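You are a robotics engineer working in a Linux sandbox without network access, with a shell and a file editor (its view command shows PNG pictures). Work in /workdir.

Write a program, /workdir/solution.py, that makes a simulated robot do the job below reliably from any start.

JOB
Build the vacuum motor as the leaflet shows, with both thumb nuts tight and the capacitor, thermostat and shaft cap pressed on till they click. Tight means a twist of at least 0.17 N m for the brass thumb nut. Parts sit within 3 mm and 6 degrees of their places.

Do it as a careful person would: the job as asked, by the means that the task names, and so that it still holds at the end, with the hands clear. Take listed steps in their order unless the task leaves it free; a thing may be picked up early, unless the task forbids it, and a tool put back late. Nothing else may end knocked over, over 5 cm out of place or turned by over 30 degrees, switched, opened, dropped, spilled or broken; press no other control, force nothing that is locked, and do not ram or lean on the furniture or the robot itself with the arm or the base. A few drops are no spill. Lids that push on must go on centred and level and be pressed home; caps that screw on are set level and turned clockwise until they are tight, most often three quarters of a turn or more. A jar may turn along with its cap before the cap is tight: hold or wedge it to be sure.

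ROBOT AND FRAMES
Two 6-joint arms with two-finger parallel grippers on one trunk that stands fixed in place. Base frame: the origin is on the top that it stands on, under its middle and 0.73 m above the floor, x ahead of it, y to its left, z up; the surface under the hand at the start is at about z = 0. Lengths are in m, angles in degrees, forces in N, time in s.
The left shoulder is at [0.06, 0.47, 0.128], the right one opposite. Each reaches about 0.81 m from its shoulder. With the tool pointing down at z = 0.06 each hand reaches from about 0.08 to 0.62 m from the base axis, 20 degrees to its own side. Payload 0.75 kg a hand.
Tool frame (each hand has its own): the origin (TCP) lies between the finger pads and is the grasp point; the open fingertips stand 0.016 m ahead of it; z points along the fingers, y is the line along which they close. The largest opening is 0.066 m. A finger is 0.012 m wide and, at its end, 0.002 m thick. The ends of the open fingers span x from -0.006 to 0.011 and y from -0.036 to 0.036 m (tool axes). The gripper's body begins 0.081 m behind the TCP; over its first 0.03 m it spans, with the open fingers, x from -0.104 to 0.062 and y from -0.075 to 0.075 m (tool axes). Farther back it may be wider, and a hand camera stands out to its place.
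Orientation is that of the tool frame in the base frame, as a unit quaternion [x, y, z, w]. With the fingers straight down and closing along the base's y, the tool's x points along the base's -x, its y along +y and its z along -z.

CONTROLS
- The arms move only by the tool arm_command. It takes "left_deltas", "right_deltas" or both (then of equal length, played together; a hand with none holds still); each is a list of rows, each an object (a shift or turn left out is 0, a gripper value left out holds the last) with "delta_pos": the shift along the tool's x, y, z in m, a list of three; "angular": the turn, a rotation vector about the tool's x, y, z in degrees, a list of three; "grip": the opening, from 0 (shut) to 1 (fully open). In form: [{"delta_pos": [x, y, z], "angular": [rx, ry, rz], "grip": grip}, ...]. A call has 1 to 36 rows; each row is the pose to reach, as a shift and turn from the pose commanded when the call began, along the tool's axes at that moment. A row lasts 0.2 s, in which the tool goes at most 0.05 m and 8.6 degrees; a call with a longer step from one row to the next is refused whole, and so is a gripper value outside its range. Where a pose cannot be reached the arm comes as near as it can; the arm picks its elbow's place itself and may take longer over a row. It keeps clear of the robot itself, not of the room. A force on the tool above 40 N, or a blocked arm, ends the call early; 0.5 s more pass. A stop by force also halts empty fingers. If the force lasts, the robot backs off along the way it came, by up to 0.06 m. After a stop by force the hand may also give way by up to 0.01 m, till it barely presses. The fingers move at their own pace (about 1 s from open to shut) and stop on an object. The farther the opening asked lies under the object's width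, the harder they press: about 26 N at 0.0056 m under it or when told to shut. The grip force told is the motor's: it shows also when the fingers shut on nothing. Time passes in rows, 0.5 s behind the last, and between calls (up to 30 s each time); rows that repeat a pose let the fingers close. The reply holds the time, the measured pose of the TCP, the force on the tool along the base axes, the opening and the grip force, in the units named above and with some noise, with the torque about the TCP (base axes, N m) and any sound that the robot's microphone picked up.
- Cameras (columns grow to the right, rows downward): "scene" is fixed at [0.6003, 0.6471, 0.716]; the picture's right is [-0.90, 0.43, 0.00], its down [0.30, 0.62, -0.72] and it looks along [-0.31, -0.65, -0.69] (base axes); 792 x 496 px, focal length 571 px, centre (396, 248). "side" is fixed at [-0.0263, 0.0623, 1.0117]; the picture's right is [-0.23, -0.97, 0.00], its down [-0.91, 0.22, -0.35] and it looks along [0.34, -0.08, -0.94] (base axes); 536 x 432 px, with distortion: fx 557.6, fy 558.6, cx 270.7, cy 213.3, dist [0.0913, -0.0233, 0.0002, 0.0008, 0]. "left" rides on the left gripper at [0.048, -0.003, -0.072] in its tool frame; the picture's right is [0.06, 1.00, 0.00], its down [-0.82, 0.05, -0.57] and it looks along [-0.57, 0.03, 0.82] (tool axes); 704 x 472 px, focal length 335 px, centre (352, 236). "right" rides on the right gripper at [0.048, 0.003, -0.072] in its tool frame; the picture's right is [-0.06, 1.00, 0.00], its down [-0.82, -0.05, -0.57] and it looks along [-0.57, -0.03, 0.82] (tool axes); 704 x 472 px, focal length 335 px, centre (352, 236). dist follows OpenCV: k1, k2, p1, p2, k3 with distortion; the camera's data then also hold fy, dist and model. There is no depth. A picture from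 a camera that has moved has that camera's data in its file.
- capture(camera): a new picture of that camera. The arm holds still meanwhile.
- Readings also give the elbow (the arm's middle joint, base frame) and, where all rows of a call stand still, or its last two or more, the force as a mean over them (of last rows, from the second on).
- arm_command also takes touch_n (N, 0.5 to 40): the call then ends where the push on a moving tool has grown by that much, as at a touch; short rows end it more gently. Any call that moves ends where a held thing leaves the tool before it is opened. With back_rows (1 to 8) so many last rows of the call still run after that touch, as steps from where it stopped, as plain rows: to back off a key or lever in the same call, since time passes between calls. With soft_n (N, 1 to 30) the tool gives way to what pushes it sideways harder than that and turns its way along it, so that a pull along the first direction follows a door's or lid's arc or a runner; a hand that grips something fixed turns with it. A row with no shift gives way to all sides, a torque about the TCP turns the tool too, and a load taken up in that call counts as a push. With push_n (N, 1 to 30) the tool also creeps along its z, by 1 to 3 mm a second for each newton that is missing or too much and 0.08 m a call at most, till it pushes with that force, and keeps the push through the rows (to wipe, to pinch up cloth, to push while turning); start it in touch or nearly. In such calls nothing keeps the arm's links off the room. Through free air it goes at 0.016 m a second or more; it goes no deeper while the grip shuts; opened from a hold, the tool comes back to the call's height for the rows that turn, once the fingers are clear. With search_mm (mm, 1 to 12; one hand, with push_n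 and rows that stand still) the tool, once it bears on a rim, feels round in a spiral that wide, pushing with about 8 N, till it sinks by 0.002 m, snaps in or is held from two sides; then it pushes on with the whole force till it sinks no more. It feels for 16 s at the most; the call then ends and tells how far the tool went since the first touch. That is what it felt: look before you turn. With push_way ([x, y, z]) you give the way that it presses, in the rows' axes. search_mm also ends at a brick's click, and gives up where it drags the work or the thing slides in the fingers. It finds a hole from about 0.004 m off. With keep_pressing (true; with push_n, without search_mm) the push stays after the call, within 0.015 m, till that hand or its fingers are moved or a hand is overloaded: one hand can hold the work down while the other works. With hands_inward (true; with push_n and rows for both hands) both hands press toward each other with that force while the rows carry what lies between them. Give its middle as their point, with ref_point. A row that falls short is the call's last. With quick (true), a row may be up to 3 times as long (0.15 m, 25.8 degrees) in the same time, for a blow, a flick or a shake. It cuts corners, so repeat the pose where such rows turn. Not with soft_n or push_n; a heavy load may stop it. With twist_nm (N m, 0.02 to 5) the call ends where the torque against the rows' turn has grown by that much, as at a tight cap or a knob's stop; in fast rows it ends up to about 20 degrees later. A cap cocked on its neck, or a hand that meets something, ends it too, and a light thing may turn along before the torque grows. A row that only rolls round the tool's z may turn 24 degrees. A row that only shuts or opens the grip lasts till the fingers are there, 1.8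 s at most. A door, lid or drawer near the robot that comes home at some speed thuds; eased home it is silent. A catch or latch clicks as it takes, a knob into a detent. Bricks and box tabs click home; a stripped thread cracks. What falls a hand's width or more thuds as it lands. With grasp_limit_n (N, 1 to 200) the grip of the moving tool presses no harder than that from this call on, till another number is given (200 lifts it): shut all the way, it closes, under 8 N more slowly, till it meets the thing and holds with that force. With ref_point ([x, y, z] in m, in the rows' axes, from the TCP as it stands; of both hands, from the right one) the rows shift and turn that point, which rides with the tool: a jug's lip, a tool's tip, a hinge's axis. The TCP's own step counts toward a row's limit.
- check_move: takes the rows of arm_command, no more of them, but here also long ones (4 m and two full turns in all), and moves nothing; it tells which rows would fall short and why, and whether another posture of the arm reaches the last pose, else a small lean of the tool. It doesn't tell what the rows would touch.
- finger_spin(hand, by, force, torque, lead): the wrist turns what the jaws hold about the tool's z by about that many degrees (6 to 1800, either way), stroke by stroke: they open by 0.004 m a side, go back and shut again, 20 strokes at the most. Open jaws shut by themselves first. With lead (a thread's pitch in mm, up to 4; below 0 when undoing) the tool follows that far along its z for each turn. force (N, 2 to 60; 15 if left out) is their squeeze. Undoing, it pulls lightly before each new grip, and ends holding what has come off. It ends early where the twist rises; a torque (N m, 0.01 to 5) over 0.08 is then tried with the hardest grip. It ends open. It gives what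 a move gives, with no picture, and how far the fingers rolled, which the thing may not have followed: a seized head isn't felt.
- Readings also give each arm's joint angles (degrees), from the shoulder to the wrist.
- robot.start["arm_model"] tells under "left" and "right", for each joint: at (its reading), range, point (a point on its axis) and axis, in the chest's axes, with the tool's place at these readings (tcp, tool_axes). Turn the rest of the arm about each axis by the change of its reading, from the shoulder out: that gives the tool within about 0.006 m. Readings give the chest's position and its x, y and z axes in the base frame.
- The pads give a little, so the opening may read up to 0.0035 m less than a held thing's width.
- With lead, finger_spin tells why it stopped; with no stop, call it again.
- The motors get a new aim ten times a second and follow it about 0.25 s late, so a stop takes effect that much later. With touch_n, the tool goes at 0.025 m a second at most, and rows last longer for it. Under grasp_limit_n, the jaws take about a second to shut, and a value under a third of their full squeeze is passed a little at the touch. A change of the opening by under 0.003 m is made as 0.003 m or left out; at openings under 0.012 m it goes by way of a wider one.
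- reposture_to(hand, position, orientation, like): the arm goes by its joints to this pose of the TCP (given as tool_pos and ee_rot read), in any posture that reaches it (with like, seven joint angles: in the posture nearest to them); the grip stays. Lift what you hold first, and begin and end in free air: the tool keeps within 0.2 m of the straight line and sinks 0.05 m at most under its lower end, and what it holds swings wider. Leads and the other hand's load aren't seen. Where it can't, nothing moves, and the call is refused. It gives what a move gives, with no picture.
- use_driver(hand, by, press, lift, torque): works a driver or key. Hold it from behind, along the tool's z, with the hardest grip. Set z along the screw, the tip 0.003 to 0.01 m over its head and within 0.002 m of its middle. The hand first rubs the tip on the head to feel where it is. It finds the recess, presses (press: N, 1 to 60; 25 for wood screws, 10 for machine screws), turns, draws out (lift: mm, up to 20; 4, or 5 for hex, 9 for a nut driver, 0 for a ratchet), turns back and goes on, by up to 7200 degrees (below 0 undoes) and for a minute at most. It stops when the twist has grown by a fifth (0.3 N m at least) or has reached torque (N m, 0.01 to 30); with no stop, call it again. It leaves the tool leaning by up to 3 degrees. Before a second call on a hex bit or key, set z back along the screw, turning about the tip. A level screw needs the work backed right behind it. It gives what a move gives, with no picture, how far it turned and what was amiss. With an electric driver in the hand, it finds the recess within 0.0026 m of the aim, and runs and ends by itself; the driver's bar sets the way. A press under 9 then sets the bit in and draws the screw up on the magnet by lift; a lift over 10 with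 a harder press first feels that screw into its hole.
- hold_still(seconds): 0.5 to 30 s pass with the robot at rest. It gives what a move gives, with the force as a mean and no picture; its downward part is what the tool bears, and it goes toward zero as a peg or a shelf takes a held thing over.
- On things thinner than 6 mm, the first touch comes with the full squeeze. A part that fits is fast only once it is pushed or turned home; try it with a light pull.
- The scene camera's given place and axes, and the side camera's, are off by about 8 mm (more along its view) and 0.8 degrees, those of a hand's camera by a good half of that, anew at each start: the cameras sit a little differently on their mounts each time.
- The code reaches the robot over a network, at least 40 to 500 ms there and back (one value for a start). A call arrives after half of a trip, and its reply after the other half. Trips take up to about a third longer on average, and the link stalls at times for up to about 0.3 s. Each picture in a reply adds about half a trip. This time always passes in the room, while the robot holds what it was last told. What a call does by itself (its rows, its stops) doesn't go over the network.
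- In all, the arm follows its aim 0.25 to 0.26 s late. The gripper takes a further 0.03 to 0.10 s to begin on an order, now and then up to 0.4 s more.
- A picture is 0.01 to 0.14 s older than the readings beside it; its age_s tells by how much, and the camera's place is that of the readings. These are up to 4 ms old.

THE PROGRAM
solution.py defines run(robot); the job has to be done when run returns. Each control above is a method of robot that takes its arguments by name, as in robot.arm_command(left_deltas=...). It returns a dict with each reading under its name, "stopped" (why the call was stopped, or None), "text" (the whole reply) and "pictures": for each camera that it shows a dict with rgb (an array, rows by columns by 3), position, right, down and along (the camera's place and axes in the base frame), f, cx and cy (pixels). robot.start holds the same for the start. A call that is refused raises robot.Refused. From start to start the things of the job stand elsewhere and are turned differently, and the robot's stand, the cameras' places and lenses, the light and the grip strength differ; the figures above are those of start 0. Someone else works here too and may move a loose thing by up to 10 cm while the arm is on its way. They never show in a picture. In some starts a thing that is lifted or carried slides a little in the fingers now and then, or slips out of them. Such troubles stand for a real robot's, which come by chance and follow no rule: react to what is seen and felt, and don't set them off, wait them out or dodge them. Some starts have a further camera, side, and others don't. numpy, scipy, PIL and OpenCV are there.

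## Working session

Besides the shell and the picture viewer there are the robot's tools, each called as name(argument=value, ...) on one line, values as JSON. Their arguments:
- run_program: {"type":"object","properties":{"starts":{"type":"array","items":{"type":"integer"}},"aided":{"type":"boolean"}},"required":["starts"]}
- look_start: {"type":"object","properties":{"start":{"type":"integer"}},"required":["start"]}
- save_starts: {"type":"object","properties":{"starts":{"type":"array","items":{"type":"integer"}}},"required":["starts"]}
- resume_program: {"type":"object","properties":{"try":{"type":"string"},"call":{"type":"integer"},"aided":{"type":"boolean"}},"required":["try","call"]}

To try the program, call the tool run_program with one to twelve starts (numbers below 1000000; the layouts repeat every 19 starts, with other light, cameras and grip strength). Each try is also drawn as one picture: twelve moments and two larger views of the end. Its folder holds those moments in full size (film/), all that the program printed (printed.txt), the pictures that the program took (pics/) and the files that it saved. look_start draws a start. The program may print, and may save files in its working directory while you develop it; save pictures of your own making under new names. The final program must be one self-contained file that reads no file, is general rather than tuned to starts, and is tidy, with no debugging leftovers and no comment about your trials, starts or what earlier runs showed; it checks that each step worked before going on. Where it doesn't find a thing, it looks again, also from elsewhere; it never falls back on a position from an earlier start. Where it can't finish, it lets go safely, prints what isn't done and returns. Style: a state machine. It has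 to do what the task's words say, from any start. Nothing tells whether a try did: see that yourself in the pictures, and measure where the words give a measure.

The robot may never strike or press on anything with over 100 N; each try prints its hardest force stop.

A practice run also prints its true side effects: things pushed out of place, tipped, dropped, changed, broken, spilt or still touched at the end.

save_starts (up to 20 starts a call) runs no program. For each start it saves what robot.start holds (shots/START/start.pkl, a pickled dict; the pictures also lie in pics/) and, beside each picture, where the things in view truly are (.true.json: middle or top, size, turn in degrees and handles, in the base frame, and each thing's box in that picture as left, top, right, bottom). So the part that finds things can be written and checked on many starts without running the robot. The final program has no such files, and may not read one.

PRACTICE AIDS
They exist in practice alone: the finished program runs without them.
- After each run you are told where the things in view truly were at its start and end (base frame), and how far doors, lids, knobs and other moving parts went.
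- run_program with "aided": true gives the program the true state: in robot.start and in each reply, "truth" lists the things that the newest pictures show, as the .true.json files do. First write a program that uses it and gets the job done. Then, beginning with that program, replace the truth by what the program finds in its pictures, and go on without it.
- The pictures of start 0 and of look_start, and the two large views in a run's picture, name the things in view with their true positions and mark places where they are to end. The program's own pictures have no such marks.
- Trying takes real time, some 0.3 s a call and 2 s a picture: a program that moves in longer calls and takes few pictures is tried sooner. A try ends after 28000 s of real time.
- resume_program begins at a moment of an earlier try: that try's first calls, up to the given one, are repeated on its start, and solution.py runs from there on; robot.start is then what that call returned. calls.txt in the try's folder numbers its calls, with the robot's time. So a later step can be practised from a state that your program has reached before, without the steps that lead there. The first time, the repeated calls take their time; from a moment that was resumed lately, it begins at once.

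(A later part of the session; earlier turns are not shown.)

```bash
cd /workdir && cat harness.py && cat fake.py && cat ff.sh sm.sh lg.sh && cat src/10_geom.py
```

```text
# ======== DEV HARNESS
import pickle, io, os, time, traceback, json
np.set_printoptions(precision=1, suppress=True, linewidth=200)
class Proxy:
    def __init__(s, r, n=0): s._r, s.n, s.t, s.start, s.Refused = r, n, 0, r.start, r.Refused
    def __getattr__(s, k):
        f = getattr(s._r, k)
        def call(**kw):
            s.n += 1; out = f(**kw); s.t = out.get('t', s.t); s.last = out
            odd = [l for l in out['text'].split('\n') if not re.match(r't:|left_|right_|chest |(left|right) joints allow', l)]
            if k != 'capture' and (out.get('stopped') or odd): LOG('  !', k, out.get('stopped'), odd)
            return out
        return call
def _shared():
    d = {}
    for k, v in list(globals().items()):
        if isinstance(v, (Shape, Hull)) or (isinstance(v, type) and k[0].isupper() and v.__module__ == Job.__module__): d['g:' + k] = v
    for i, v in enumerate(RODS): d[f'r:{i}'] = v
    for k, v in KINDS.items(): d['k:' + k] = v
    for i, v in enumerate(STEPS): d[f's:{i}'] = v
    return d
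def _new(cls): return cls.__new__(cls)
def snapshot(obj, path):
    ids = {id(v): k for k, v in _shared().items()}; ids[id(_new)] = 'new'
    class P(pickle.Pickler):
        def persistent_id(s, o):
            if isinstance(o, Proxy): return 'robot'
            if isinstance(o, Picture): return 'none'
            return ids.get(id(o))
        def reducer_override(s, o):
            if id(type(o)) in ids and not isinstance(o, BaseException):
                st = dict(o.__dict__)
                if isinstance(o, Job): st['pictures'] = []
                if isinstance(o, Site): st.update(strains=None, choices=None, stances={}, obstacles=None)
                if isinstance(o, Arm): st['reply'] = {k: v for k, v in st['reply'].items() if k != 'pictures'}
                return _new, (type(o),), st
            return NotImplemented
    with open(path, 'wb') as f: P(f).dump(obj)
def unsnap(path, robot):
    d = {**_shared(), 'robot': robot, 'none': None, 'new': _new}
    class U(pickle.Unpickler):
        def persistent_load(s, k): return d[k]
    return U(open(path, 'rb')).load()
_log = []
def LOG(*a):
    with open('log.txt', 'a') as f: print(ROBOT.n, f'{ROBOT.t:.0f}s', *a, file=f)
def mm(v): return np.round(np.asarray(v) * 1e3, 1)
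def show_pose(F): return f'{mm(F[:3,3])} {np.round(np.degrees(turn_vector(F[:3,:3])),1)}'
def draw(picture, bodies, name):
    k = 2; im = cv2.resize(picture.rgb, None, fx=k, fy=k, interpolation=cv2.INTER_CUBIC)
    for j, (mem, fr, scr) in enumerate(bodies):
        P, T = visible_edges(picture, mem, fr, scr, limit=1500); uv = picture.project(apply(fr, P))
        for u, v in (uv[picture.in_view(uv)] + .5) * k - .5:
            cv2.circle(im, (int(round(u * 16)), int(round(v * 16))), 11, [(255, 0, 255), (0, 255, 255)][j % 2], -1, cv2.LINE_AA, 4)
    os.makedirs('dbg', exist_ok=True); cv2.imwrite(f'dbg/{name}.jpg', im[..., ::-1])
_fal = fit_and_learn; _drawn = [None, []]
def fit_and_learn(picture, members, predict, doubt, noise, **o):
    out = _fal(picture, members, predict, doubt, noise, **o)
    if len(doubt) < 30:
        if _drawn[0] is not picture: _drawn[:] = picture, []
        _drawn[1].append((members, out[0].frame, o.get('screens', ())))
        draw(picture, _drawn[1], f'{ROBOT.n:04d}_{picture.arm.name}')
        LOG(f'    fit {picture.arm.name[0]} n{len(members)} {out[0].score:.2f} shown {out[0].shown:.2f} d', mm(gap(predict(np.zeros(len(doubt))), out[0].frame)[:3]))
    return out
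_exam = Job.examine
def examine(job, last):
    o = _exam(job, last); draw(o.view, [([(o.kind.shape, np.eye(4))], inverse(o.view.camera) @ o.frame, ())], f'{ROBOT.n:04d}_{o.view.arm.name}')
    LOG(f'    seen {o.kind.name} q{o.quality:.2f} lead {o.lead:.2f} n{len(job.pictures)} at', mm(o.centre), 'moved', mm(o.centre - job.thing.centre), f'{o.kind.difference(o.frame, job.thing.frame):.0f}deg tilt {angle_between(o.frame[:3,2],Z):.0f}', f'mark {o.mark:.2f}' if o.mark else ''); return o
Job.examine = examine
def wrap_state(name):
    f = getattr(Job, name)
    def g(self):
        os.makedirs('snap', exist_ok=True); snapshot((self, name), f'snap/{ROBOT.n}.pkl') if not os.path.exists(f'snap/{ROBOT.n}.pkl') else None
        if STOP(self, name) or time.time() > LIMIT[0] or LIMIT[1] > 9: LOG('ABORT'); raise KeyboardInterrupt
        try: out = f(self)
        except (Trouble, ROBOT.Refused) as t: LIMIT[1] += 1; LOG('  TROUBLE', t); print('TROUBLE', ROBOT.n, self.todo[0].kind.name if self.todo else '', name, t); raise
        if name == 'screw':
            a = self.carry.arm; w = inverse(self.carry.goal) @ a.wrist_at(a.tool) @ shift(z=TIP[2]); LOG(f'   stroke sw{np.ptp(self.sweep):.0f} {self.turned:.0f} tips{mm(w[:3,3])} w{a.width*1e3:.1f} tw', *TW); TW.clear()
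        if name == 'plan' and self.move: mv = self.move; LOG('  move', mv.arm.name, 'lean', mv.grasp.lean, mv.grasp.grip, f'cost {mv.cost:.1f}', 'goal' if mv.target is self.goal else mm(mv.end[:3, 3]))
        return out
    g.__name__ = name; setattr(Job, name, g)
_glide, _press, _watch = Arm.glide, Arm.press, Job.watch
def state_of(a):
    r = a.reply; c = JOB.carry
    return (f"off {show_pose(c.offset)} " if c and c.members and c.arm is a else '') + f"F{r[a.name+'_contact_force']} M{r[a.name+'_moment']} w{a.width*1e3:.1f} {r['stopped'] or ''} {a.sounds or ''}"
def glide(a, goal, **o):
    out = _glide(a, goal, **o); g = gap(goal @ shift(*TIP), a.tool @ shift(*TIP))
    LOG('   glide', a.name[0], 'miss', mm(g[:3]), np.degrees(g[3:]).round(1), state_of(a)); return out
def press(a, goal, force, **o):
    out = _press(a, goal, force, **o); LOG('   press', force, state_of(a)); return out
def watch(job):
    out = _watch(job); c = job.carry; LOG('  WATCH', show_pose(c.offset), 'play', show_pose(c.play), 'held', show_pose(c.grasp.frame @ c.held)); return out
_send = Arm.send
def send(a, aims, grip=None):
    q0, a0, sag = a.joints.copy(), a.aim.copy(), a.lag.copy(); out = _send(a, aims, grip); r = a.reply
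    with open('sends.pkl', 'ab') as f: pickle.dump((ROBOT.n, a.name, q0, a0, np.array(aims), a.joints.copy(), sag, r[a.name + '_contact_force'], r[a.name + '_moment'], ROBOT.t, out), f)
    return out
Arm.send = send
TW = []
_shove, _shows, _check, _pot = Arm.shove, Scene.shows, Carry.check, print_on_top
_send2 = Arm.send
def send2(a, aims, grip=None):
    _send2(a, aims, grip)
    if JOB.released and JOB.sweep is not None and len(aims) > 1 and grip is None and JOB.carry and a.width < .023: TW.append(f'{a.twist*100:.0f}')
Arm.send = send2
def shove(a, goal): _shove(a, goal); LOG('   shove', state_of(a))
_fit = fit; _last = [None]
def fit(*a, **o): _last[0] = (_fit(*a, **o), a); return _last[0][0]
def shows(sc, picture, shape, seat):
    out = _shows(sc, picture, shape, seat); f, a = _last[0]
    if len(a[1]) == 1:
        _drawn[1].append((a[1], f.frame, a[4])); draw(picture, _drawn[1], f'{ROBOT.n:04d}_{picture.arm.name}')
        LOG(f'  SHOWS {picture.arm.name[0]} {out} {f.score:.2f} shown {f.shown:.2f}', show_pose(inverse(a[2] @ shift(*shape.centre)) @ f.frame @ shift(*shape.centre)))
    else: LOG(f'  SHOWS {picture.arm.name[0]} no motor {f.score:.2f} shown {f.shown:.2f}')
    return out
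def check(c, picture):
    before = c.held; _check(c, picture); LOG('  CHECK held', show_pose(c.grasp.frame @ c.held), f'w{c.arm.width*1e3:.1f}', 'SLID' if np.linalg.norm(gap(before @ shift(*c.kind.shape.centre), c.held @ shift(*c.kind.shape.centre))[:3]) > 0.0025 else '')
Arm.shove, Scene.shows, Carry.check = shove, shows, check
Arm.glide, Arm.press, Job.watch = glide, press, watch
def STOP(job, name): return False
def PREP(job): pass
LIMIT = [time.time() + 75 * 60, 0]
def run(robot):
    global ROBOT, JOB
    src = open('/workdir/src/90_job.py').read().split('--- states', 1)[1]
    names = set(re.findall(r'def (\w+)\(self\):', src)) & (set(re.findall(r'self\.(\w+)\b(?!\()', open('/workdir/src/90_job.py').read())) | {'survey'})
    for name in names: wrap_state(name)
    try:
        if robot.start['t'] > 0.5:
            d, n = open('/workdir/resume.txt').read().split(); ROBOT = Proxy(robot, int(n))
            job, state = unsnap(f'/workdir/runs/{d}/snap/{n}.pkl', ROBOT)
        else:
            ROBOT = Proxy(robot); job, state = Job(ROBOT), 'survey'
        for a in job.arms: vars(a).setdefault('lag', np.zeros(6)); vars(a).setdefault('burden', 0); vars(a).setdefault('skew', np.zeros(6)); vars(a).setdefault('told', a.forward(a.joints))
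        JOB = job; PREP(job)
        job.run(getattr(job, state))
    except KeyboardInterrupt: pass
    except Exception: LOG(traceback.format_exc()); print(traceback.format_exc()[-400:])
    print('calls', ROBOT.n, 't', ROBOT.t)
"kinematic dry run of the whole job on a surveyed layout: fake.py RUN [seed]"
from off import *
import time,copy,traceback
def first_snap(run):
    d=sorted(glob.glob(f'runs/{run}*'))[0]
    return sorted(int(f.split('/')[-1][:-4]) for f in glob.glob(d+'/snap/*.pkl'))[1]
class Refused(Exception): pass
def dry(run,seed=0,verbose=False,n=None,prep=None,stop=None,skip=0):
    m,job,d=boot(run,n or first_snap(run));rng=np.random.default_rng(seed)
    m.LOG=lambda *a:None
    for k,v in vars(m.Job.__new__(m.Job)).items(): pass
    job.robot=types.SimpleNamespace(Refused=Refused)
    out=[];clock=[0.0]
    m.Arm.aim_for=lambda a,q,way=0,push=0:q
    for a in job.arms: a.sag=np.zeros(6)
    def send(a,aims,grip=None):
        for q in aims:
            if a.spare(q-a.sag)<-7: out.append(f'LIMIT{np.round(q-a.sag)}');break
        a.aim=aims[-1];a.joints=a.aim-a.sag;clock[0]+=0.2*len(aims)+0.8
        g=np.ravel(grip)[-1] if grip is not None else None
        if g is not None: a.width=g if g>0 else job.move.grasp.width
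    def follow(a,path,pace=0.04,grip=None,free=True):
        aims=[];at=a.joints
        for q in path: aims+=a.rows_between(at+a.sag,q+a.sag,pace);at=q
        end=a.joints_for(m.nudge(a.tool_at(path[-1]),np.r_[rng.normal(size=3)*[.0005,.0005,.0008]*(seed>0),0,0,0]))
        send(a,aims+[end+a.sag],grip)
    m.Arm.send=send;m.Arm.follow=follow;m.Arm.glide=m._glide;m.Arm.shove=m._shove
    def jump(a,tool): a.joints=a.joints_for(tool);a.lose_aim()
    m.Arm.jump=jump
    def look(a): clock[0]+=1;return types.SimpleNamespace(arm=a,camera=a.tool@a.mount,joints=a.joints)
    m.Arm.look=look
    m.Arm.press=lambda a,*x,**o:a.sounds.append('snap')
    def examine(job,last):
        t=job.thing;f=m.Thing(t.kind,t.frame.copy(),t.slant,1.0);f.lead=1
        if not hasattr(t,'seen') and seed:
            C=m.shift(*t.centre);f.frame=m.shift(*rng.normal(size=2)*.0015)@C@m.pose(m.about(m.Z,rng.normal()*3))@m.inverse(C)@t.frame
        if t.slant==48 and t.kind.name=='brush': f.slant=0;f.frame=m.shift(-.008)@m.pose(m.swing(f.frame[:3,2],m.Z)@f.frame[:3,:3],f.frame[:3,3])
        if not f.slant: f.frame=m.shift(z=job.scene.ground(f.centre)-m.apply(f.frame,t.kind.shape.cloud)[:,2].min()+rng.normal()*.001*(seed>0))@f.frame
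        if t.kind.shape is m.CAPACITOR and t.mark==0 and rng.random()<.5 and abs(t.frame[2,2])<.5: f.frame=f.frame@t.kind.over
        return f
    m.Job.examine=examine
    _lo=m.lookout
    def lookout(*a): v=_lo(*a);out.extend([f'views{len(v)}']*(len(v)<3));return v
    m.lookout=lookout
    m.Carry.check=lambda c,p:None;m.Carry.watch=lambda c,p:True;m.Job.watch=lambda j:None
    m.Carry.sink=lambda c,h,aside,slack:(c.arm.glide(c.tool_at(h,aside),pace=.004,free=False),True)[1]
    m.Scene.shows=lambda *a:True;m.Scene.find_motor=lambda *a:None;m.Job.take_stock=lambda *a:True
    def screw(job):
        a=job.carry.arm;out.append(f'sweep{job.sweep[1]-job.sweep[0]:.0f}');s=job.sweep[0]+rng.random()*(job.sweep[1]-job.sweep[0]);a.send([np.r_[a.aim[:5],s]]);return job.release
    m.Job.screw=screw
    _g=m.groped
    def groped(*a): t=time.process_time();p=_g(*a);out.append(f'RRT{p and len(p)}:{time.process_time()-t:.0f}s');return p
    m.groped=groped
    for t in job.scene.things:
        if not t.slant and job.scene.ground(t.centre)>0 and t.centre[2]<.012: t.frame=m.shift(z=.012)@t.frame
    if prep: prep(m,job)
    state=job.choose;t0=time.process_time();slow=0;troubles=0
    while state and state.__name__!='report':
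        name=state.__name__;t=time.process_time();kind=job.todo[0].kind.name if job.todo else ''
        if stop and stop(job,name): return m,job
        if name=='study': out.append('STUDY')
        if name=='choose': out.append('| '+kind[:7])
        try: state=state()
        except m.Trouble as e:
            out.append(f'[{name}! {e}]');job.troubles.append(str(e));troubles+=1
            if verbose and troubles>skip: return m,job,out
            if troubles>4: break
            state=job.recover
        if name=='plan' and job.move: mv=job.move;out.append(f"{mv.arm.name[0]}{mv.grasp.lean}{'*' if mv.target is job.goal else ''}"+(f'({mv.cost:.0f})' if mv.cost>5.5 else ''))
        t=time.process_time()-t
        if t>6: out.append(f'<{name} {t:.0f}s>')
    print(run,seed,f'cpu{time.process_time()-t0:.0f} sim{clock[0]:.0f}',' '.join(out),flush=True)
    return m,job,out
if __name__=='__main__':
    for a in sys.argv[2:]: dry(a,int(sys.argv[1]))
#!/bin/bash
# ff.sh seed runs...
s=$1; shift; printf '%s\n' "$@" | OMP_NUM_THREADS=1 timeout 570 xargs -P2 -n1 python3 fake.py $s 2>&1 | sed 's/| thermos/|T/g;s/| capacit/|C/g;s/| bearing/|B/g;s/| steel s/|S/g;s/| field c/|F/g;s/| armatur/|A/g;s/| brush p/|P/g;s/| brush/|b/g;s/| nylon s/|n/g;s/| end bra/|E/g;s/| thumb n/|N/g;s/| fan/|f/g;s/| shaft c/|c/g'
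#!/bin/bash
# sm.sh rundir: one line a step: moves, pecks, times
python3 - "$@" <<'P'
import sys,re,glob
for r in sys.argv[1:]:
  for d in sorted(glob.glob(f'/workdir/runs/{r}*')):
    print('==',d.split('/')[-1]);cur=[];t0=0;n0=0;pecks=0
    for l in open(d+'/log.txt'):
        w=l.split()
        if len(w)<3 or not w[0].isdigit(): print(l.rstrip()[:150]);continue
        n,t=int(w[0]),int(w[1][:-1])
        if w[2]=='move': cur.append(f"{w[3][0]}{w[5]}"+('*' if 'goal' in l else ''))
        elif w[2]=='seen' and ' n0 ' not in l: cur.append('v')
        elif w[2]=='INSERT': cur.append('I');
        elif w[2]=='LOWER': cur.append('L')
        elif w[2]=='WATCH': cur.append('w')
        elif w[2]=='shove': cur.append('s')
        elif w[2]=='press': cur.append('p'+w[3])
        elif w[2]=='CENTRE': cur.append('C')
        elif w[2]=='CHECK' and 'SLID' in l: cur.append('slid')
        elif w[2]=='SHOWS': cur.append('+' if 'True' in l else '-')
        elif w[2]=='TROUBLE': cur.append(f"[{n}!{' '.join(w[3:])[-26:]}]")
        elif w[2]=='!' and 'snap' not in l: cur.append(f"[{n} {' '.join(w[4:])[:60]}]")
        elif w[2] in('TICK_OFF','REPORT'):
            s=' '.join(cur).replace('I w w','I');s=re.sub(r'(?<=[swL]) (?=[swL]\b)','',s)
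            print(f"{n0}-{n} {t-t0}s {' '.join(w[3:-3])[:9]}: {s}");cur=[];t0=t;n0=n
    if cur: print(n0,'-',n,' '.join(cur))
P
#!/bin/bash
# lg.sh run [from] [to] [pattern to exclude]: compact log; glides only while near the motor
grep -v "${4:- fit }" $(ls -d /workdir/runs/$1*|head -1)/log.txt | awk -v a=${2:-0} -v b=${3:-99999} '($1+0>=a && $1+0<=b) || $1+0==0' | grep -v 'glide . miss[^o]*$\|PLAN\|APPROACH\|GRASP\|CHOOSE\|SCREW\|TICK\|INSPECT\|LOWER\|RELEASE' | sed 's/  */ /g;s/\[ /[/g;s/ \]/]/g;s/glide . miss.* off /off /;s/ play \[0. 0. 0.\] \[0. 0. 0.\]//;s/ M\[[^]]*\]//' | cut -c1-${W:-170}
import contextlib
import copy
import functools
import itertools
import math
import re

import cv2
import numpy as np
from scipy import ndimage
from scipy.optimize import linear_sum_assignment
from scipy.spatial import ConvexHull, cKDTree
from scipy.spatial.transform import Rotation

MM = 0.001
X, Y, Z = np.eye(3)


# ---------------------------------------------------------------- poses

def turn(vector):
    """Rotation matrix of a rotation vector in radians."""
    return cv2.Rodrigues(np.asarray(vector, float))[0]


def turn_vector(rotation):
    if rotation.trace() > 2.9999:
        return (rotation - rotation.T)[[2, 0, 1], [1, 2, 0]] / 2
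    return cv2.Rodrigues(rotation)[0][:, 0]


def about(axis, degrees):
    """The rotation about a unit axis by one angle or by each of many."""
    x, y, z = axis
    cross, angle = np.array([[0, -z, y], [z, 0, -x], [-y, x, 0]]), np.radians(degrees)[..., None, None]
    return np.eye(3) + np.sin(angle) * cross + (1 - np.cos(angle)) * (cross @ cross)


def pose(rotation=np.eye(3), position=(0, 0, 0)):
    result = np.zeros(np.shape(rotation)[:-2] + (4, 4))
    result[..., :3, :3], result[..., :3, 3], result[..., 3, 3] = rotation, position, 1
    return result


def shift(x=0.0, y=0.0, z=0.0):
    return pose(position=(x, y, z))


def inverse(frame):
    return np.linalg.inv(frame)


def apply(frame, points):
    return np.asarray(points) @ frame[:3, :3].T + frame[:3, 3]


def unit(vector):
    return vector / (np.linalg.norm(vector, axis=-1, keepdims=True) + 1e-12)


def angle_between(a, b):
    return math.degrees(math.acos(np.clip(unit(a) @ unit(b), -1, 1)))


def swing(a, b):
    """The shortest rotation that takes direction a to direction b."""
    axis = np.cross(a, b)
    if np.linalg.norm(axis) < 1e-9:
        axis = np.cross(a, X if abs(unit(a)[0]) < 0.9 else Y)
    return about(unit(axis), angle_between(a, b))


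def nudge(frame, step):
    """The frame shifted by step[:3] and turned about its own origin by step[3:]."""
    return pose(turn(step[3:]) @ frame[:3, :3], frame[:3, 3] + step[:3])


def gap(start, goal):
    """The step that nudges start onto goal."""
    return np.r_[goal[:3, 3] - start[:3, 3], turn_vector(goal[:3, :3] @ start[:3, :3].T)]


def wrap(degrees, period=360):
    return (degrees + period / 2) % period - period / 2


def heading(vector):
    return math.degrees(math.atan2(vector[1], vector[0]))
```

```bash
cd /workdir && W=200 ./lg.sh 032_start6 325 470 NOTHING | head -70; ls runs/032_start6*/dbg | sed -n 1,400p | awk '$1+0>335 && $1+0<412' | tr '\n' ' '
```

```text
0 0s SURVEY thermostat cpu2 05:23 145MB
325 827s SHOWS l True 0.64 shown 0.87 [-0.4 -0.1 0.3] [-0.1 -0.5 1.]
326 827s SHOWS r True 0.63 shown 1.00 [-0.4 -0.6 -0.3] [0.2 -0.1 0.4]
326 827s move left lean 100 (0, 55, 90, 35.6) cost 1.7 [140. -62.7 17.8]
331 839s seen armature q0.76 lead 0.15 n0 at [303.6 228. 29.8] moved [11.8 2.5 0.5] 0deg tilt 90 
333 845s seen armature q0.76 lead 0.75 n1 at [303.3 228.8 30.6] moved [11.6 3.4 1.4] 1deg tilt 91 
333 845s move left lean 100 (0, 55, 90, 35.6) cost 1.7 [140. -62.7 17.8]
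337 856s seen armature q0.75 lead 0.77 n1 at [303.7 228.2 29.7] moved [0.4 -0.7 -1.] 0deg tilt 91 
344 867s fit l n1 0.47 shown 0.86 d [0.1 0.9 -0.6]
344 867s fit l n1 0.47 shown 0.86 d [0.1 0.9 -0.6]
344 867s CHECK held [-0.9 0.1 2.6] [0.1 0.2 -0.] w36.1 
344 867s PUT_DOWN armature cpu450 06:36 350MB
348 878s fit l n1 0.37 shown 0.85 d [0.2 0.3 -0.2]
348 878s fit l n1 0.38 shown 0.86 d [0.4 0.5 -0.6]
348 878s TROUBLE the part is not in the fingers
348 878s RECOVER armature cpu451 06:36 350MB
353 892s fit l n1 0.48 shown 0.86 d [0. 0.2 -0.1]
353 892s fit l n1 0.47 shown 0.86 d [-0.1 0.1 -0.1]
353 892s CHECK held [-1.1 0.1 2.6] [0.2 0.3 -0.] w36.1 
361 906s SEARCH armature cpu452 06:36 350MB
391 943s move left lean 100 (0, 55, 90, 35.6) cost 2.4 [140. -62.7 17.8]
395 975s seen armature q0.74 lead 0.26 n0 at [301.4 226.8 30.3] moved [-1.6 -2.4 0.6] 1deg tilt 91 
402 986s fit l n1 0.48 shown 0.88 d [-0.4 -0. 0.8]
402 986s fit l n1 0.48 shown 0.88 d [-0.6 -0.5 3.5]
402 986s CHECK held [0.5 -0.3 1.] [-0.5 0.5 -0.] w35.9 
402 986s PUT_DOWN armature cpu482 06:37 316MB
406 997s fit l n1 0.39 shown 0.87 d [0.1 0. -0.1]
406 997s fit l n1 0.39 shown 0.86 d [-0.2 1.2 -2.2]
406 997s TROUBLE the part is not in the fingers
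406 997s RECOVER armature cpu483 06:37 316MB
411 1011s fit l n1 0.48 shown 0.88 d [0. 0. 0.1]
411 1011s fit l n1 0.48 shown 0.88 d [0. 0. 0.2]
411 1011s CHECK held [0.5 -0.3 1.1] [-0.5 0.6 -0.] w35.9 
419 1025s SEARCH armature cpu485 06:38 318MB
451 1063s move left lean -100 (0, 55, 90, 35.6) cost 2.7 [140. -62.7 17.8]
455 1099s seen armature q1.33 lead 1.07 n0 at [299.6 226.6 26.6] moved [-1.7 0.4 -2.5] 1deg tilt 90 
462 1110s fit l n1 0.44 shown 0.68 d [-0.1 0.1 -2.4]
462 1110s fit l n1 0.50 shown 0.67 d [0.1 -0.6 -4.]
462 1110s CHECK held [3.9 -0.1 -0.8] [-0.1 0.3 -0.] w35.9 SLID
462 1110s PUT_DOWN armature cpu520 06:39 363MB
466 1122s fit l n1 0.51 shown 0.67 d [-0. -0. -0.2]
466 1122s fit l n1 0.51 shown 0.67 d [0. -0.1 -0.2]
466 1122s CHECK held [4. -0.1 -0.7] [-0.1 0.2 -0.] w35.9 
0337_left.jpg 0344_left.jpg 0348_left.jpg 0353_left.jpg 0395_left.jpg 0402_left.jpg 0406_left.jpg 0411_left.jpg 
```

```bash
cd /workdir && cat src/65_spot.py
```

```text
# ---------------------------------------------------------------- finding parts by their paint and outline

# Each paint is a mix of (share, means, spreads) over log red/green, log blue/green and log brightness.
PAINTS = {
    "mat": [(0.85, -0.30, -0.17, 4.39, 0.04, 0.035, 0.20), (0.15, -0.26, -0.16, 3.95, 0.05, 0.05, 0.35)],
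    "wood": [(0.80, 0.22, -0.37, 4.74, 0.035, 0.05, 0.22), (0.20, 0.22, -0.36, 4.25, 0.04, 0.06, 0.40)],
    "steel": [(0.65, 0.05, -0.06, 4.89, 0.07, 0.04, 0.28), (0.20, -0.25, -0.17, 4.10, 0.12, 0.05, 0.21),
              (0.15, 0.21, -0.36, 4.38, 0.05, 0.08, 0.19)],
    "grey": [(0.90, 0.02, -0.06, 4.60, 0.035, 0.035, 0.25), (0.10, -0.13, -0.11, 4.11, 0.07, 0.04, 0.20)],
    "iron": [(0.71, 0.01, -0.02, 4.31, 0.04, 0.04, 0.23), (0.29, 0.00, -0.13, 3.90, 0.21, 0.07, 0.37)],
    "black": [(0.73, 0.02, -0.04, 3.98, 0.04, 0.04, 0.23), (0.27, -0.08, -0.14, 3.69, 0.11, 0.09, 0.32)],
    "hole": [(0.6, 0.02, -0.10, 3.60, 0.10, 0.10, 0.40), (0.4, 0.15, -0.35, 3.80, 0.20, 0.25, 0.40)],
    "white": [(0.81, 0.04, -0.12, 5.05, 0.03, 0.04, 0.26), (0.19, 0.04, -0.16, 4.52, 0.05, 0.04, 0.23)],
    "copper": [(0.43, 0.54, -0.56, 4.37, 0.06, 0.08, 0.29), (0.39, 0.65, -0.74, 4.15, 0.05, 0.09, 0.29),
               (0.18, 0.30, -0.34, 4.21, 0.14, 0.11, 0.68)],
    "brown": [(0.89, 0.48, -0.29, 4.27, 0.05, 0.05, 0.20), (0.11, 0.42, -0.34, 3.94, 0.13, 0.10, 0.33)],
    "brass": [(0.46, 0.27, -0.96, 4.51, 0.03, 0.10, 0.17), (0.39, -0.06, -0.83, 3.69, 0.12, 0.30, 0.25),
              (0.15, 0.19, -0.65, 4.47, 0.06, 0.12, 0.22)],
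    "yellow": [(0.85, 0.19, -1.10, 4.75, 0.03, 0.11, 0.18), (0.15, 0.20, -1.25, 4.35, 0.04, 0.18, 0.22)],
    "red": [(0.55, 0.88, -0.14, 4.42, 0.13, 0.05, 0.20), (0.2, 0.56, -0.10, 4.59, 0.14, 0.04, 0.18),
            (0.25, 1.00, -0.24, 3.80, 0.13, 0.08, 0.28)]}
PAINT_INDEX = {name: index for index, name in enumerate(PAINTS)}
MAT_RGB, WOOD_RGB = np.array([62, 87, 72]), np.array([141, 112, 74])


def hues(rgb):
    logs = np.log(rgb + 10)
    return np.stack([logs[..., 0] - logs[..., 1], logs[..., 2] - logs[..., 1], logs.mean(-1)], -1)


def odds_table():
    """How much likelier each paint is than bare bench, in fortieths of a log.

    There is a row for each of 64 levels of red, green and blue: over the table, over the mat's edge and over the mat.
    The last row stands for a pixel that tells nothing.
    """
    colours = hues(np.indices((64, 64, 64), np.float32).reshape(3, -1).T * 4 + 2)
    likely = [np.log(0.25 + sum(mix[0] * np.exp(-0.5 * (((colours - mix[1:4]) / mix[4:]) ** 2).sum(1)) / (15.7 * np.prod(mix[4:]))
                                for mix in mixes), dtype=np.float32) for mixes in PAINTS.values()]
    bare = np.maximum([likely[1], np.maximum(*likely[:2]), likely[0]], functools.reduce(np.maximum, likely) - 3.7)
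    return np.stack([np.append(np.round(40 * np.clip(paint - bare, -3, 3)), 0).astype(np.int8) for paint in likely], 1)


ODDS = odds_table()


def on_level(picture, pixels, height):
    """Where the rays through pixels meet a level plane."""
    camera = picture.camera
    rays = picture.rays(pixels) @ camera[:3, :3].T
    return camera[:3, 3] + rays * (height - camera[2, 3]) / np.minimum(rays[..., 2:], -0.01)


def bench_view(picture):
    """The colours evened out by those of mat and table, each pixel's place on the bench, and the mat's pixels."""
    rgb = cv2.GaussianBlur(picture.rgb.astype(np.float32), (0, 0), 0.8)
    places = np.array([on_level(picture, row, MAT_TOP)[:, :2].astype(np.float32)
                       for row in np.indices(rgb.shape[:2], np.int16)[::-1].transpose(1, 2, 0)])
    red, blue, _ = np.moveaxis(hues(rgb), -1, 0)
    bench = (picture.free > 0) & (abs(places[..., 0] - 0.29) < 0.29) & (abs(places[..., 1]) < 0.6)
    green = bench & (red < -0.17) & (blue < 0.1)
    wooden = bench & (abs(red - 0.22) < 0.12) & (abs(blue + 0.38) < 0.17)
    gain = np.median(np.vstack([MAT_RGB / (rgb[green] + 0.1), WOOD_RGB / (rgb[wooden] + 0.1), np.ones(3)]), 0)
    return np.clip(rgb * gain, 0, 255), places, green


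def find_mat(pictures):
    """The mat's near right and far left corners."""
    points = []
    for picture in pictures:
        _, places, green = bench_view(picture)
        green = cv2.morphologyEx(green.astype(np.uint8), cv2.MORPH_OPEN, np.ones((7, 7), np.uint8)) > 0
        near = ((places - picture.camera[:2, 3]) ** 2).sum(2) + (picture.camera[2, 3] - MAT_TOP) ** 2 < 0.38 ** 2
        points.append(places[green & near][::3])
    return np.percentile(np.vstack(points), (0.05, 99.95), axis=0) + [[-0.001], [0.001]]


def with_odds(picture, scene):
    """A copy of the picture that has for each pixel its row in the table of odds."""
    rgb, places, _ = bench_view(picture)
    x, y = places[..., 0], places[..., 1]
    ground = np.digitize(np.min([x - scene.mat[0, 0], y - scene.mat[0, 1], scene.mat[1, 0] - x, scene.mat[1, 1] - y], 0), (-0.009, 0.009))
    view = copy.copy(picture)
    view.free = picture.free * (x < scene.mat[1, 0] + 0.015) * (x > 0) * (abs(y) < 0.6)
    view.rows = np.where(view.free, ground * 64 ** 3 + (rgb.astype(np.uint8) >> 2) @ np.array([4096, 64, 1], np.int32), -1).astype(np.int32)
    return view


def odds_of(view, paint, every=1):
    return ODDS[view.rows[::every, ::every], PAINT_INDEX[paint]].astype(np.float32) / 40


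def blank_out(view, clouds, frame=np.eye(4)):
    """Takes no more notice of what the outlines of clouds of points cover."""
    covered, to_camera = np.zeros_like(view.free), inverse(view.camera) @ frame
    for cloud in clouds:
        seen = apply(to_camera, cloud)
        seen = seen[seen[:, 2] > 0.03]
        if len(seen) > 2:
            cv2.fillConvexPoly(covered, cv2.convexHull(np.round(view.project(seen)).astype(np.int32)), 1)
    covered = cv2.dilate(covered, np.ones((7, 7), np.uint8)) > 0
    view.rows[covered], view.free[covered] = -1, 0


def painted_samples(view, shape, frame):
    """Face samples in sight of the camera, their paints, and the square millimetres that each stands for."""
    way = unit(apply(inverse(frame), view.camera[:3, 3]) - shape.centre)
    return samples_towards(shape, tuple(np.round(5 * way)), tuple(np.round(2 * frame[2, :3])))


@functools.lru_cache(maxsize=2000)
def samples_towards(shape, way, up):
    every, way = max(1, len(shape.faces) // 330), unit(np.array(way))
    index = shape.shuffle[::every]
    index = index[shape.normals[index] @ way > 0.1]
    index = index[~shape.hides(shape.faces[index], shape.centre + 0.25 * way)]
    facing = shape.normals[index] @ way
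    mirrors_bench = (shape.paints[index] == "steel") & ((2 * facing[:, None] * shape.normals[index] - way) @ up < 0)
    paints = np.array([PAINT_INDEX[paint] for paint in shape.paints[index]])
    return shape.faces[index], paints, facing * np.where(mirrors_bench, 0.05, 1) * every * (1.3 * shape.step / MM) ** 2


def paint_scores(view, samples, frames):
    """For each pose in the camera's frame, the mean odds of the samples' paints."""
    points, paints, areas = samples
    pixels = view.project(points @ frames[:, :3, :3].transpose(0, 2, 1) + frames[:, None, :3, 3])
    columns, rows = np.moveaxis(np.round(pixels).astype(int), -1, 0)
    height, width = view.free.shape
    inside = (columns >= 0) & (columns < width) & (rows >= 0) & (rows < height)
    return (ODDS[view.rows[rows.clip(0, height - 1), columns.clip(0, width - 1)], paints] * inside) @ areas / (40 * areas.sum())


class Sighting(Thing):
    """A part as one picture shows it: quality tells how well colours and edges agree, lead how much better than in any other pose."""

    def __init__(self, kind, view, found, slant):
        seen = found.frame @ shift(*-kind.shape.centre)
        super().__init__(kind, view.camera @ seen, slant)
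        samples = painted_samples(view, kind.shape, self.frame)
        self.view, self.shown, self.lead = view, found.shown, 0.0
        self.size = math.sqrt(samples[2].sum()) * (0.9 if slant else 1)
        self.quality = paint_scores(view, samples, seen[None])[0] / 3 / max(found.shown, 0.6) + 2.5 * (found.score - 0.45)
        self.merit = self.size * self.quality * self.shown


def resting_poses(scene, kind, view, pixel):
    """Groups of like poses in which a part may lie at a pixel: level, or propped on the mat's edge if that is near."""
    shape, place, camera = kind.shape, on_level(view, pixel, 0.018), view.camera[:3, 3]
    gaps = np.r_[place[:2] - scene.mat[0], scene.mat[1] - place[:2]]
    hinge = np.cross(Z, (-X, -Y, X, Y)[np.argmin(gaps)])
    props = [(0, floor) for floor in {MAT_TOP * (gaps.min() > margin) for margin in (-0.005, 0.008)}]
    if abs(gaps.min()) < min(shape.radius, 0.045) + 0.003:
        props += [(slant, 0) for slant in (16, 32, 48)]
    for rotations in kind.postures(9 if shape.radius > 0.04 else 18):
        size = np.ptp(shape.cloud @ rotations[0].T, axis=0)
        for slant, floor in props:
            if slant and size[2] > 1.1 * size[:2].min():
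                continue
            group = []
            for rotation in about(hinge, slant) @ rotations:
                height = floor - ((shape.cloud - shape.centre) @ rotation[2]).min()
                centre = camera + (place - camera) * (height - camera[2]) / (place[2] - camera[2])
                group.append(pose(rotation, centre - rotation @ shape.centre))
            yield group, slant


def slid(view, shape, frame, reach):
    """The level shift of a pose, up to reach, that suits the colours best, and how well."""
    line, to_camera = np.linspace(-reach, reach, 7), inverse(view.camera)
    trials = np.tile(frame, (49, 1, 1))
    trials[:, :2, 3] += np.stack(np.meshgrid(line, line), -1).reshape(-1, 2)
    scores = paint_scores(view, painted_samples(view, shape, frame), to_camera @ trials)
    return scores.max(), trials[scores.argmax()]


def sight(view, scene, kind, pixel, thorough):
    """The likely ways to explain what lies round a pixel as a part of that kind; if thorough, at every heading."""
    rough = []
    for group, slant in resting_poses(scene, kind, view, pixel):
        trials = sorted((slid(view, kind.shape, frame, 0.25 * kind.shape.radius + 0.003) for frame in group), key=lambda trial: -trial[0])
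        others = [trial for trial in trials if np.linalg.norm(gap(trial[1], trials[0][1])[3:]) > 0.7]
        rough += [(*trial, slant) for trial in (trials if thorough and not slant else trials[:1] + others[:not slant])]
    least = max(0.5, 0.6 * max(trial[0] for trial in rough))
    return [refine(view, kind, frame, slant) for score, frame, slant in rough if score > least]


def refine(view, kind, frame, slant):
    """Brings a rough pose onto the colours, then onto the edges."""
    shape, to_camera, chance = kind.shape, inverse(view.camera), np.random.default_rng(0)
    middle, centred = frame @ shift(*shape.centre), shift(*-shape.centre)
    samples, tilt = painted_samples(view, shape, frame), 8 if slant else 0.7
    leeway = np.r_[np.array([1, 1, 0]) * (0.05 * shape.radius + MM), np.radians([tilt / 2, tilt / 2, 4])]
    for scale in (1, 0.6, 0.3):
        steps = np.vstack([np.zeros(6), chance.normal(size=(40, 6)) * leeway * scale])
        trials = np.tile(middle, (len(steps), 1, 1))
        trials[:, :3, :3] = Rotation.from_rotvec(steps[:, 3:]).as_matrix() @ middle[:3, :3]
        trials[:, :3, 3] += steps[:, :3]
        middle = trials[paint_scores(view, samples, to_camera @ trials @ centred).argmax()]
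    prior = certainty((2.5, 2.5, 3 if slant else 1.5), (tilt, tilt, 5), to_camera[:3, :3])
    return Sighting(kind, view, fit(view, [(shape, centred)], to_camera @ middle, prior), slant)


def sharpened(sighting, view):
    """A sighting from close by, with its distance taken from its size in the picture."""
    shape = sighting.kind.shape
    to_camera, tilt = inverse(view.camera), 8 if sighting.slant else 1
    prior = certainty(3, (tilt, tilt, 5), to_camera[:3, :3])
    found = fit(view, [(shape, shift(*-shape.centre))], to_camera @ sighting.frame @ shift(*shape.centre), prior, slide=9, tries=9)
    return Sighting(sighting.kind, view, found, sighting.slant)


def print_on_top(picture, scene, capacitor):
    """How much more print the capacitor shows near its top than near its foot."""
    frame = inverse(picture.camera) @ sharpened(capacitor, with_odds(picture, scene)).frame
    side = -np.sign(frame[:3, 1] @ frame[:3, 3])
    if abs(frame[:3, 1] @ unit(frame[:3, 3])) < 0.25:
        return 0.0
    marks = []
    for middle in (17.5, 6.5):
        patch = np.array([[(x, side * 6.25, middle + z) for x in np.linspace(-6, 6, 25)] for z in np.linspace(-3, 3, 13)]) * MM
        pixels = picture.project(apply(frame, patch))
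        if not picture.in_view(pixels).all():
            return 0.0
        tone = picture.sample(picture.tone, pixels)[..., 0]
        marks.append((np.percentile(tone, 90, axis=1) - tone.mean(1)).mean())
    return marks[0] - marks[1]


def seeds(view, kind):
    """Pixels round which a kind's key paints are thick."""
    size = min(kind.shape.radius, 0.035) * view.focal / view.camera[2, 3] / 2
    thick = cv2.GaussianBlur(np.max([odds_of(view, paint, 2) for paint in kind.keys], 0, initial=0), (0, 0), 0.6 * size)
    peaks = (thick >= cv2.dilate(thick, np.ones((int(size) | 1,) * 2, np.uint8))) & (thick > 0.28)
    return 2.0 * np.argwhere(peaks)[:, ::-1]


def overlap(a, b):
    """Whether two things claim the same room."""
    small, large = sorted((a, b), key=lambda thing: thing.kind.shape.radius)
    away = (apply(large.frame, large.kind.shape.cloud) - small.centre) * [1, 1, 0.5]
    return np.linalg.norm(away, axis=1).min() < 0.009 or np.linalg.norm((large.centre - small.centre)[:2]) < 0.018


def alike(a, b):
    """Whether two things are the same to the eye, the capacitor's print aside."""
    frames = [a.frame] + [a.frame @ a.kind.over] * (a.kind.shape is CAPACITOR)
    return (a.kind is b.kind and np.linalg.norm(a.centre - b.centre) < 0.009 + 0.1 * a.kind.shape.radius
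            and min(a.kind.difference(frame, b.frame) for frame in frames) < 22)


def share_in_view(picture, thing):
    seen = apply(inverse(picture.camera) @ thing.frame, thing.kind.shape.cloud[::5])
    return picture.in_view(picture.project(seen)).mean() * (0.05 < seen[0, 2] < 0.4)


def resighted(thing, view):
    return refine(view, thing.kind, slid(view, thing.kind.shape, thing.frame, 0.007)[1], thing.slant)


def confirmed(sighting, scene, views, look):
    """The best of the sightings that all views give of the same pose, with the quality of them all."""
    sightings = [sighting] + [look(sighting, view) for view in views if view is not sighting.view and share_in_view(view, sighting) > 0.8]
    weights = [each.shown * (0.3 / np.linalg.norm(each.centre - each.view.camera[:3, 3])) ** 2 for each in sightings]
    best = copy.copy(max(sightings, key=lambda each: each.quality * each.shown))
    best.quality = np.dot(weights, [each.quality for each in sightings]) / (sum(weights) + 0.3)
    best.quality -= 60 * max(scene.sunk(apply(best.frame, best.kind.shape.cloud)) - 0.003, 0)
    best.merit = best.quality * math.sqrt(best.size)
    return best


def spot(pictures, scene, stock, known=None):
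    """The loose parts that pictures show, at most as many as are in stock; or only what lies where a known thing lay."""
    views, kept = [with_odds(picture, scene) for picture in pictures], []
    for view in views:
        blank_out(view, scene.fixtures)
        for shape, place in scene.built:
            blank_out(view, shape.pieces, scene.housing @ place)
    for large in (True, False):
        sightings, distinct = [], []
        for view in views:
            for kind in [kind for kind in stock if stock[kind] and (kind.shape.radius > 0.03) == large]:
                if known:
                    sightings += [resighted(known, view), sharpened(known, view)]
                for pixel in seeds(view, kind):
                    place = on_level(view, pixel, 0.02)
                    close = not known or np.linalg.norm((place - known.centre)[:2]) < 0.02 + kind.shape.radius
                    if close and np.linalg.norm(place - view.camera[:3, 3]) < 0.42:
                        sightings += sight(view, scene, kind, pixel, bool(known) and not large and view in views[-2:])
        for sighting in sorted(sightings, key=lambda each: -each.merit):
            rivals = [other for other in distinct if np.linalg.norm(other.centre - sighting.centre) < 0.02]
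            if sighting.quality > 0.25 and sighting.shown > 0.55 and len(rivals) < 8 and not any(alike(sighting, other) for other in rivals):
                distinct.append(sighting)
        ranked = sorted((confirmed(each, scene, views, sharpened if known else resighted) for each in distinct), key=lambda each: -each.merit)
        for sighting in ranked:
            spare = stock[sighting.kind] > sum(other.kind is sighting.kind for other in kept)
            if spare and sighting.quality > 0.25 and not any(overlap(sighting, other) for other in kept):
                rivals = [other.quality for other in ranked if overlap(sighting, other) and not alike(sighting, other)]
                sighting.lead = sighting.quality - max(rivals, default=0)
                kept.append(sighting)
                for view in views:
                    blank_out(view, sighting.kind.shape.pieces, sighting.frame)
    return kept


def find_deck(pictures, scene):
    """Roughly where the middle of the housing's grey deck is."""
    grid = np.mgrid[0.05:0.55:0.004, -0.4:0.4:0.004, MAT_TOP + DECK * MM:1][..., 0].transpose(1, 2, 0)
    total, count = 0, 0.5
    for picture in pictures:
        view = with_odds(picture, scene)
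        pixels = view.project(apply(inverse(view.camera), grid))
        total, count = total + view.sample(odds_of(view, "grey"), pixels), count + view.in_view(pixels)
    grey = cv2.GaussianBlur(total / count, (0, 0), 9)
    return grid[np.unravel_index(grey.argmax(), grey.shape)]


def sight_housing(picture, scene, deck):
    """The housing's pose: its round body gives the place, its two black sockets the heading."""
    view, to_camera = with_odds(picture, scene), inverse(picture.camera)
    frame = slid(view, DRUM, shift(deck[0], deck[1], MAT_TOP), 0.045)[1]
    frame = slid(view, DRUM, frame, 0.012)[1]
    prior = certainty((8, 8, 10), (3, 3, 0.1), to_camera[:3, :3])
    frame = picture.camera @ fit(picture, [(DRUM, np.eye(4))], to_camera @ frame, prior, slide=15, tries=15).frame
    turned = [slid(view, SOCKETS, frame @ pose(about(Z, yaw)), 0.003) for yaw in range(0, 360, 3)]
    return max(turned, key=lambda trial: trial[0])[1]
```

View /workdir/runs/032_start6/dbg/0348_left.jpg

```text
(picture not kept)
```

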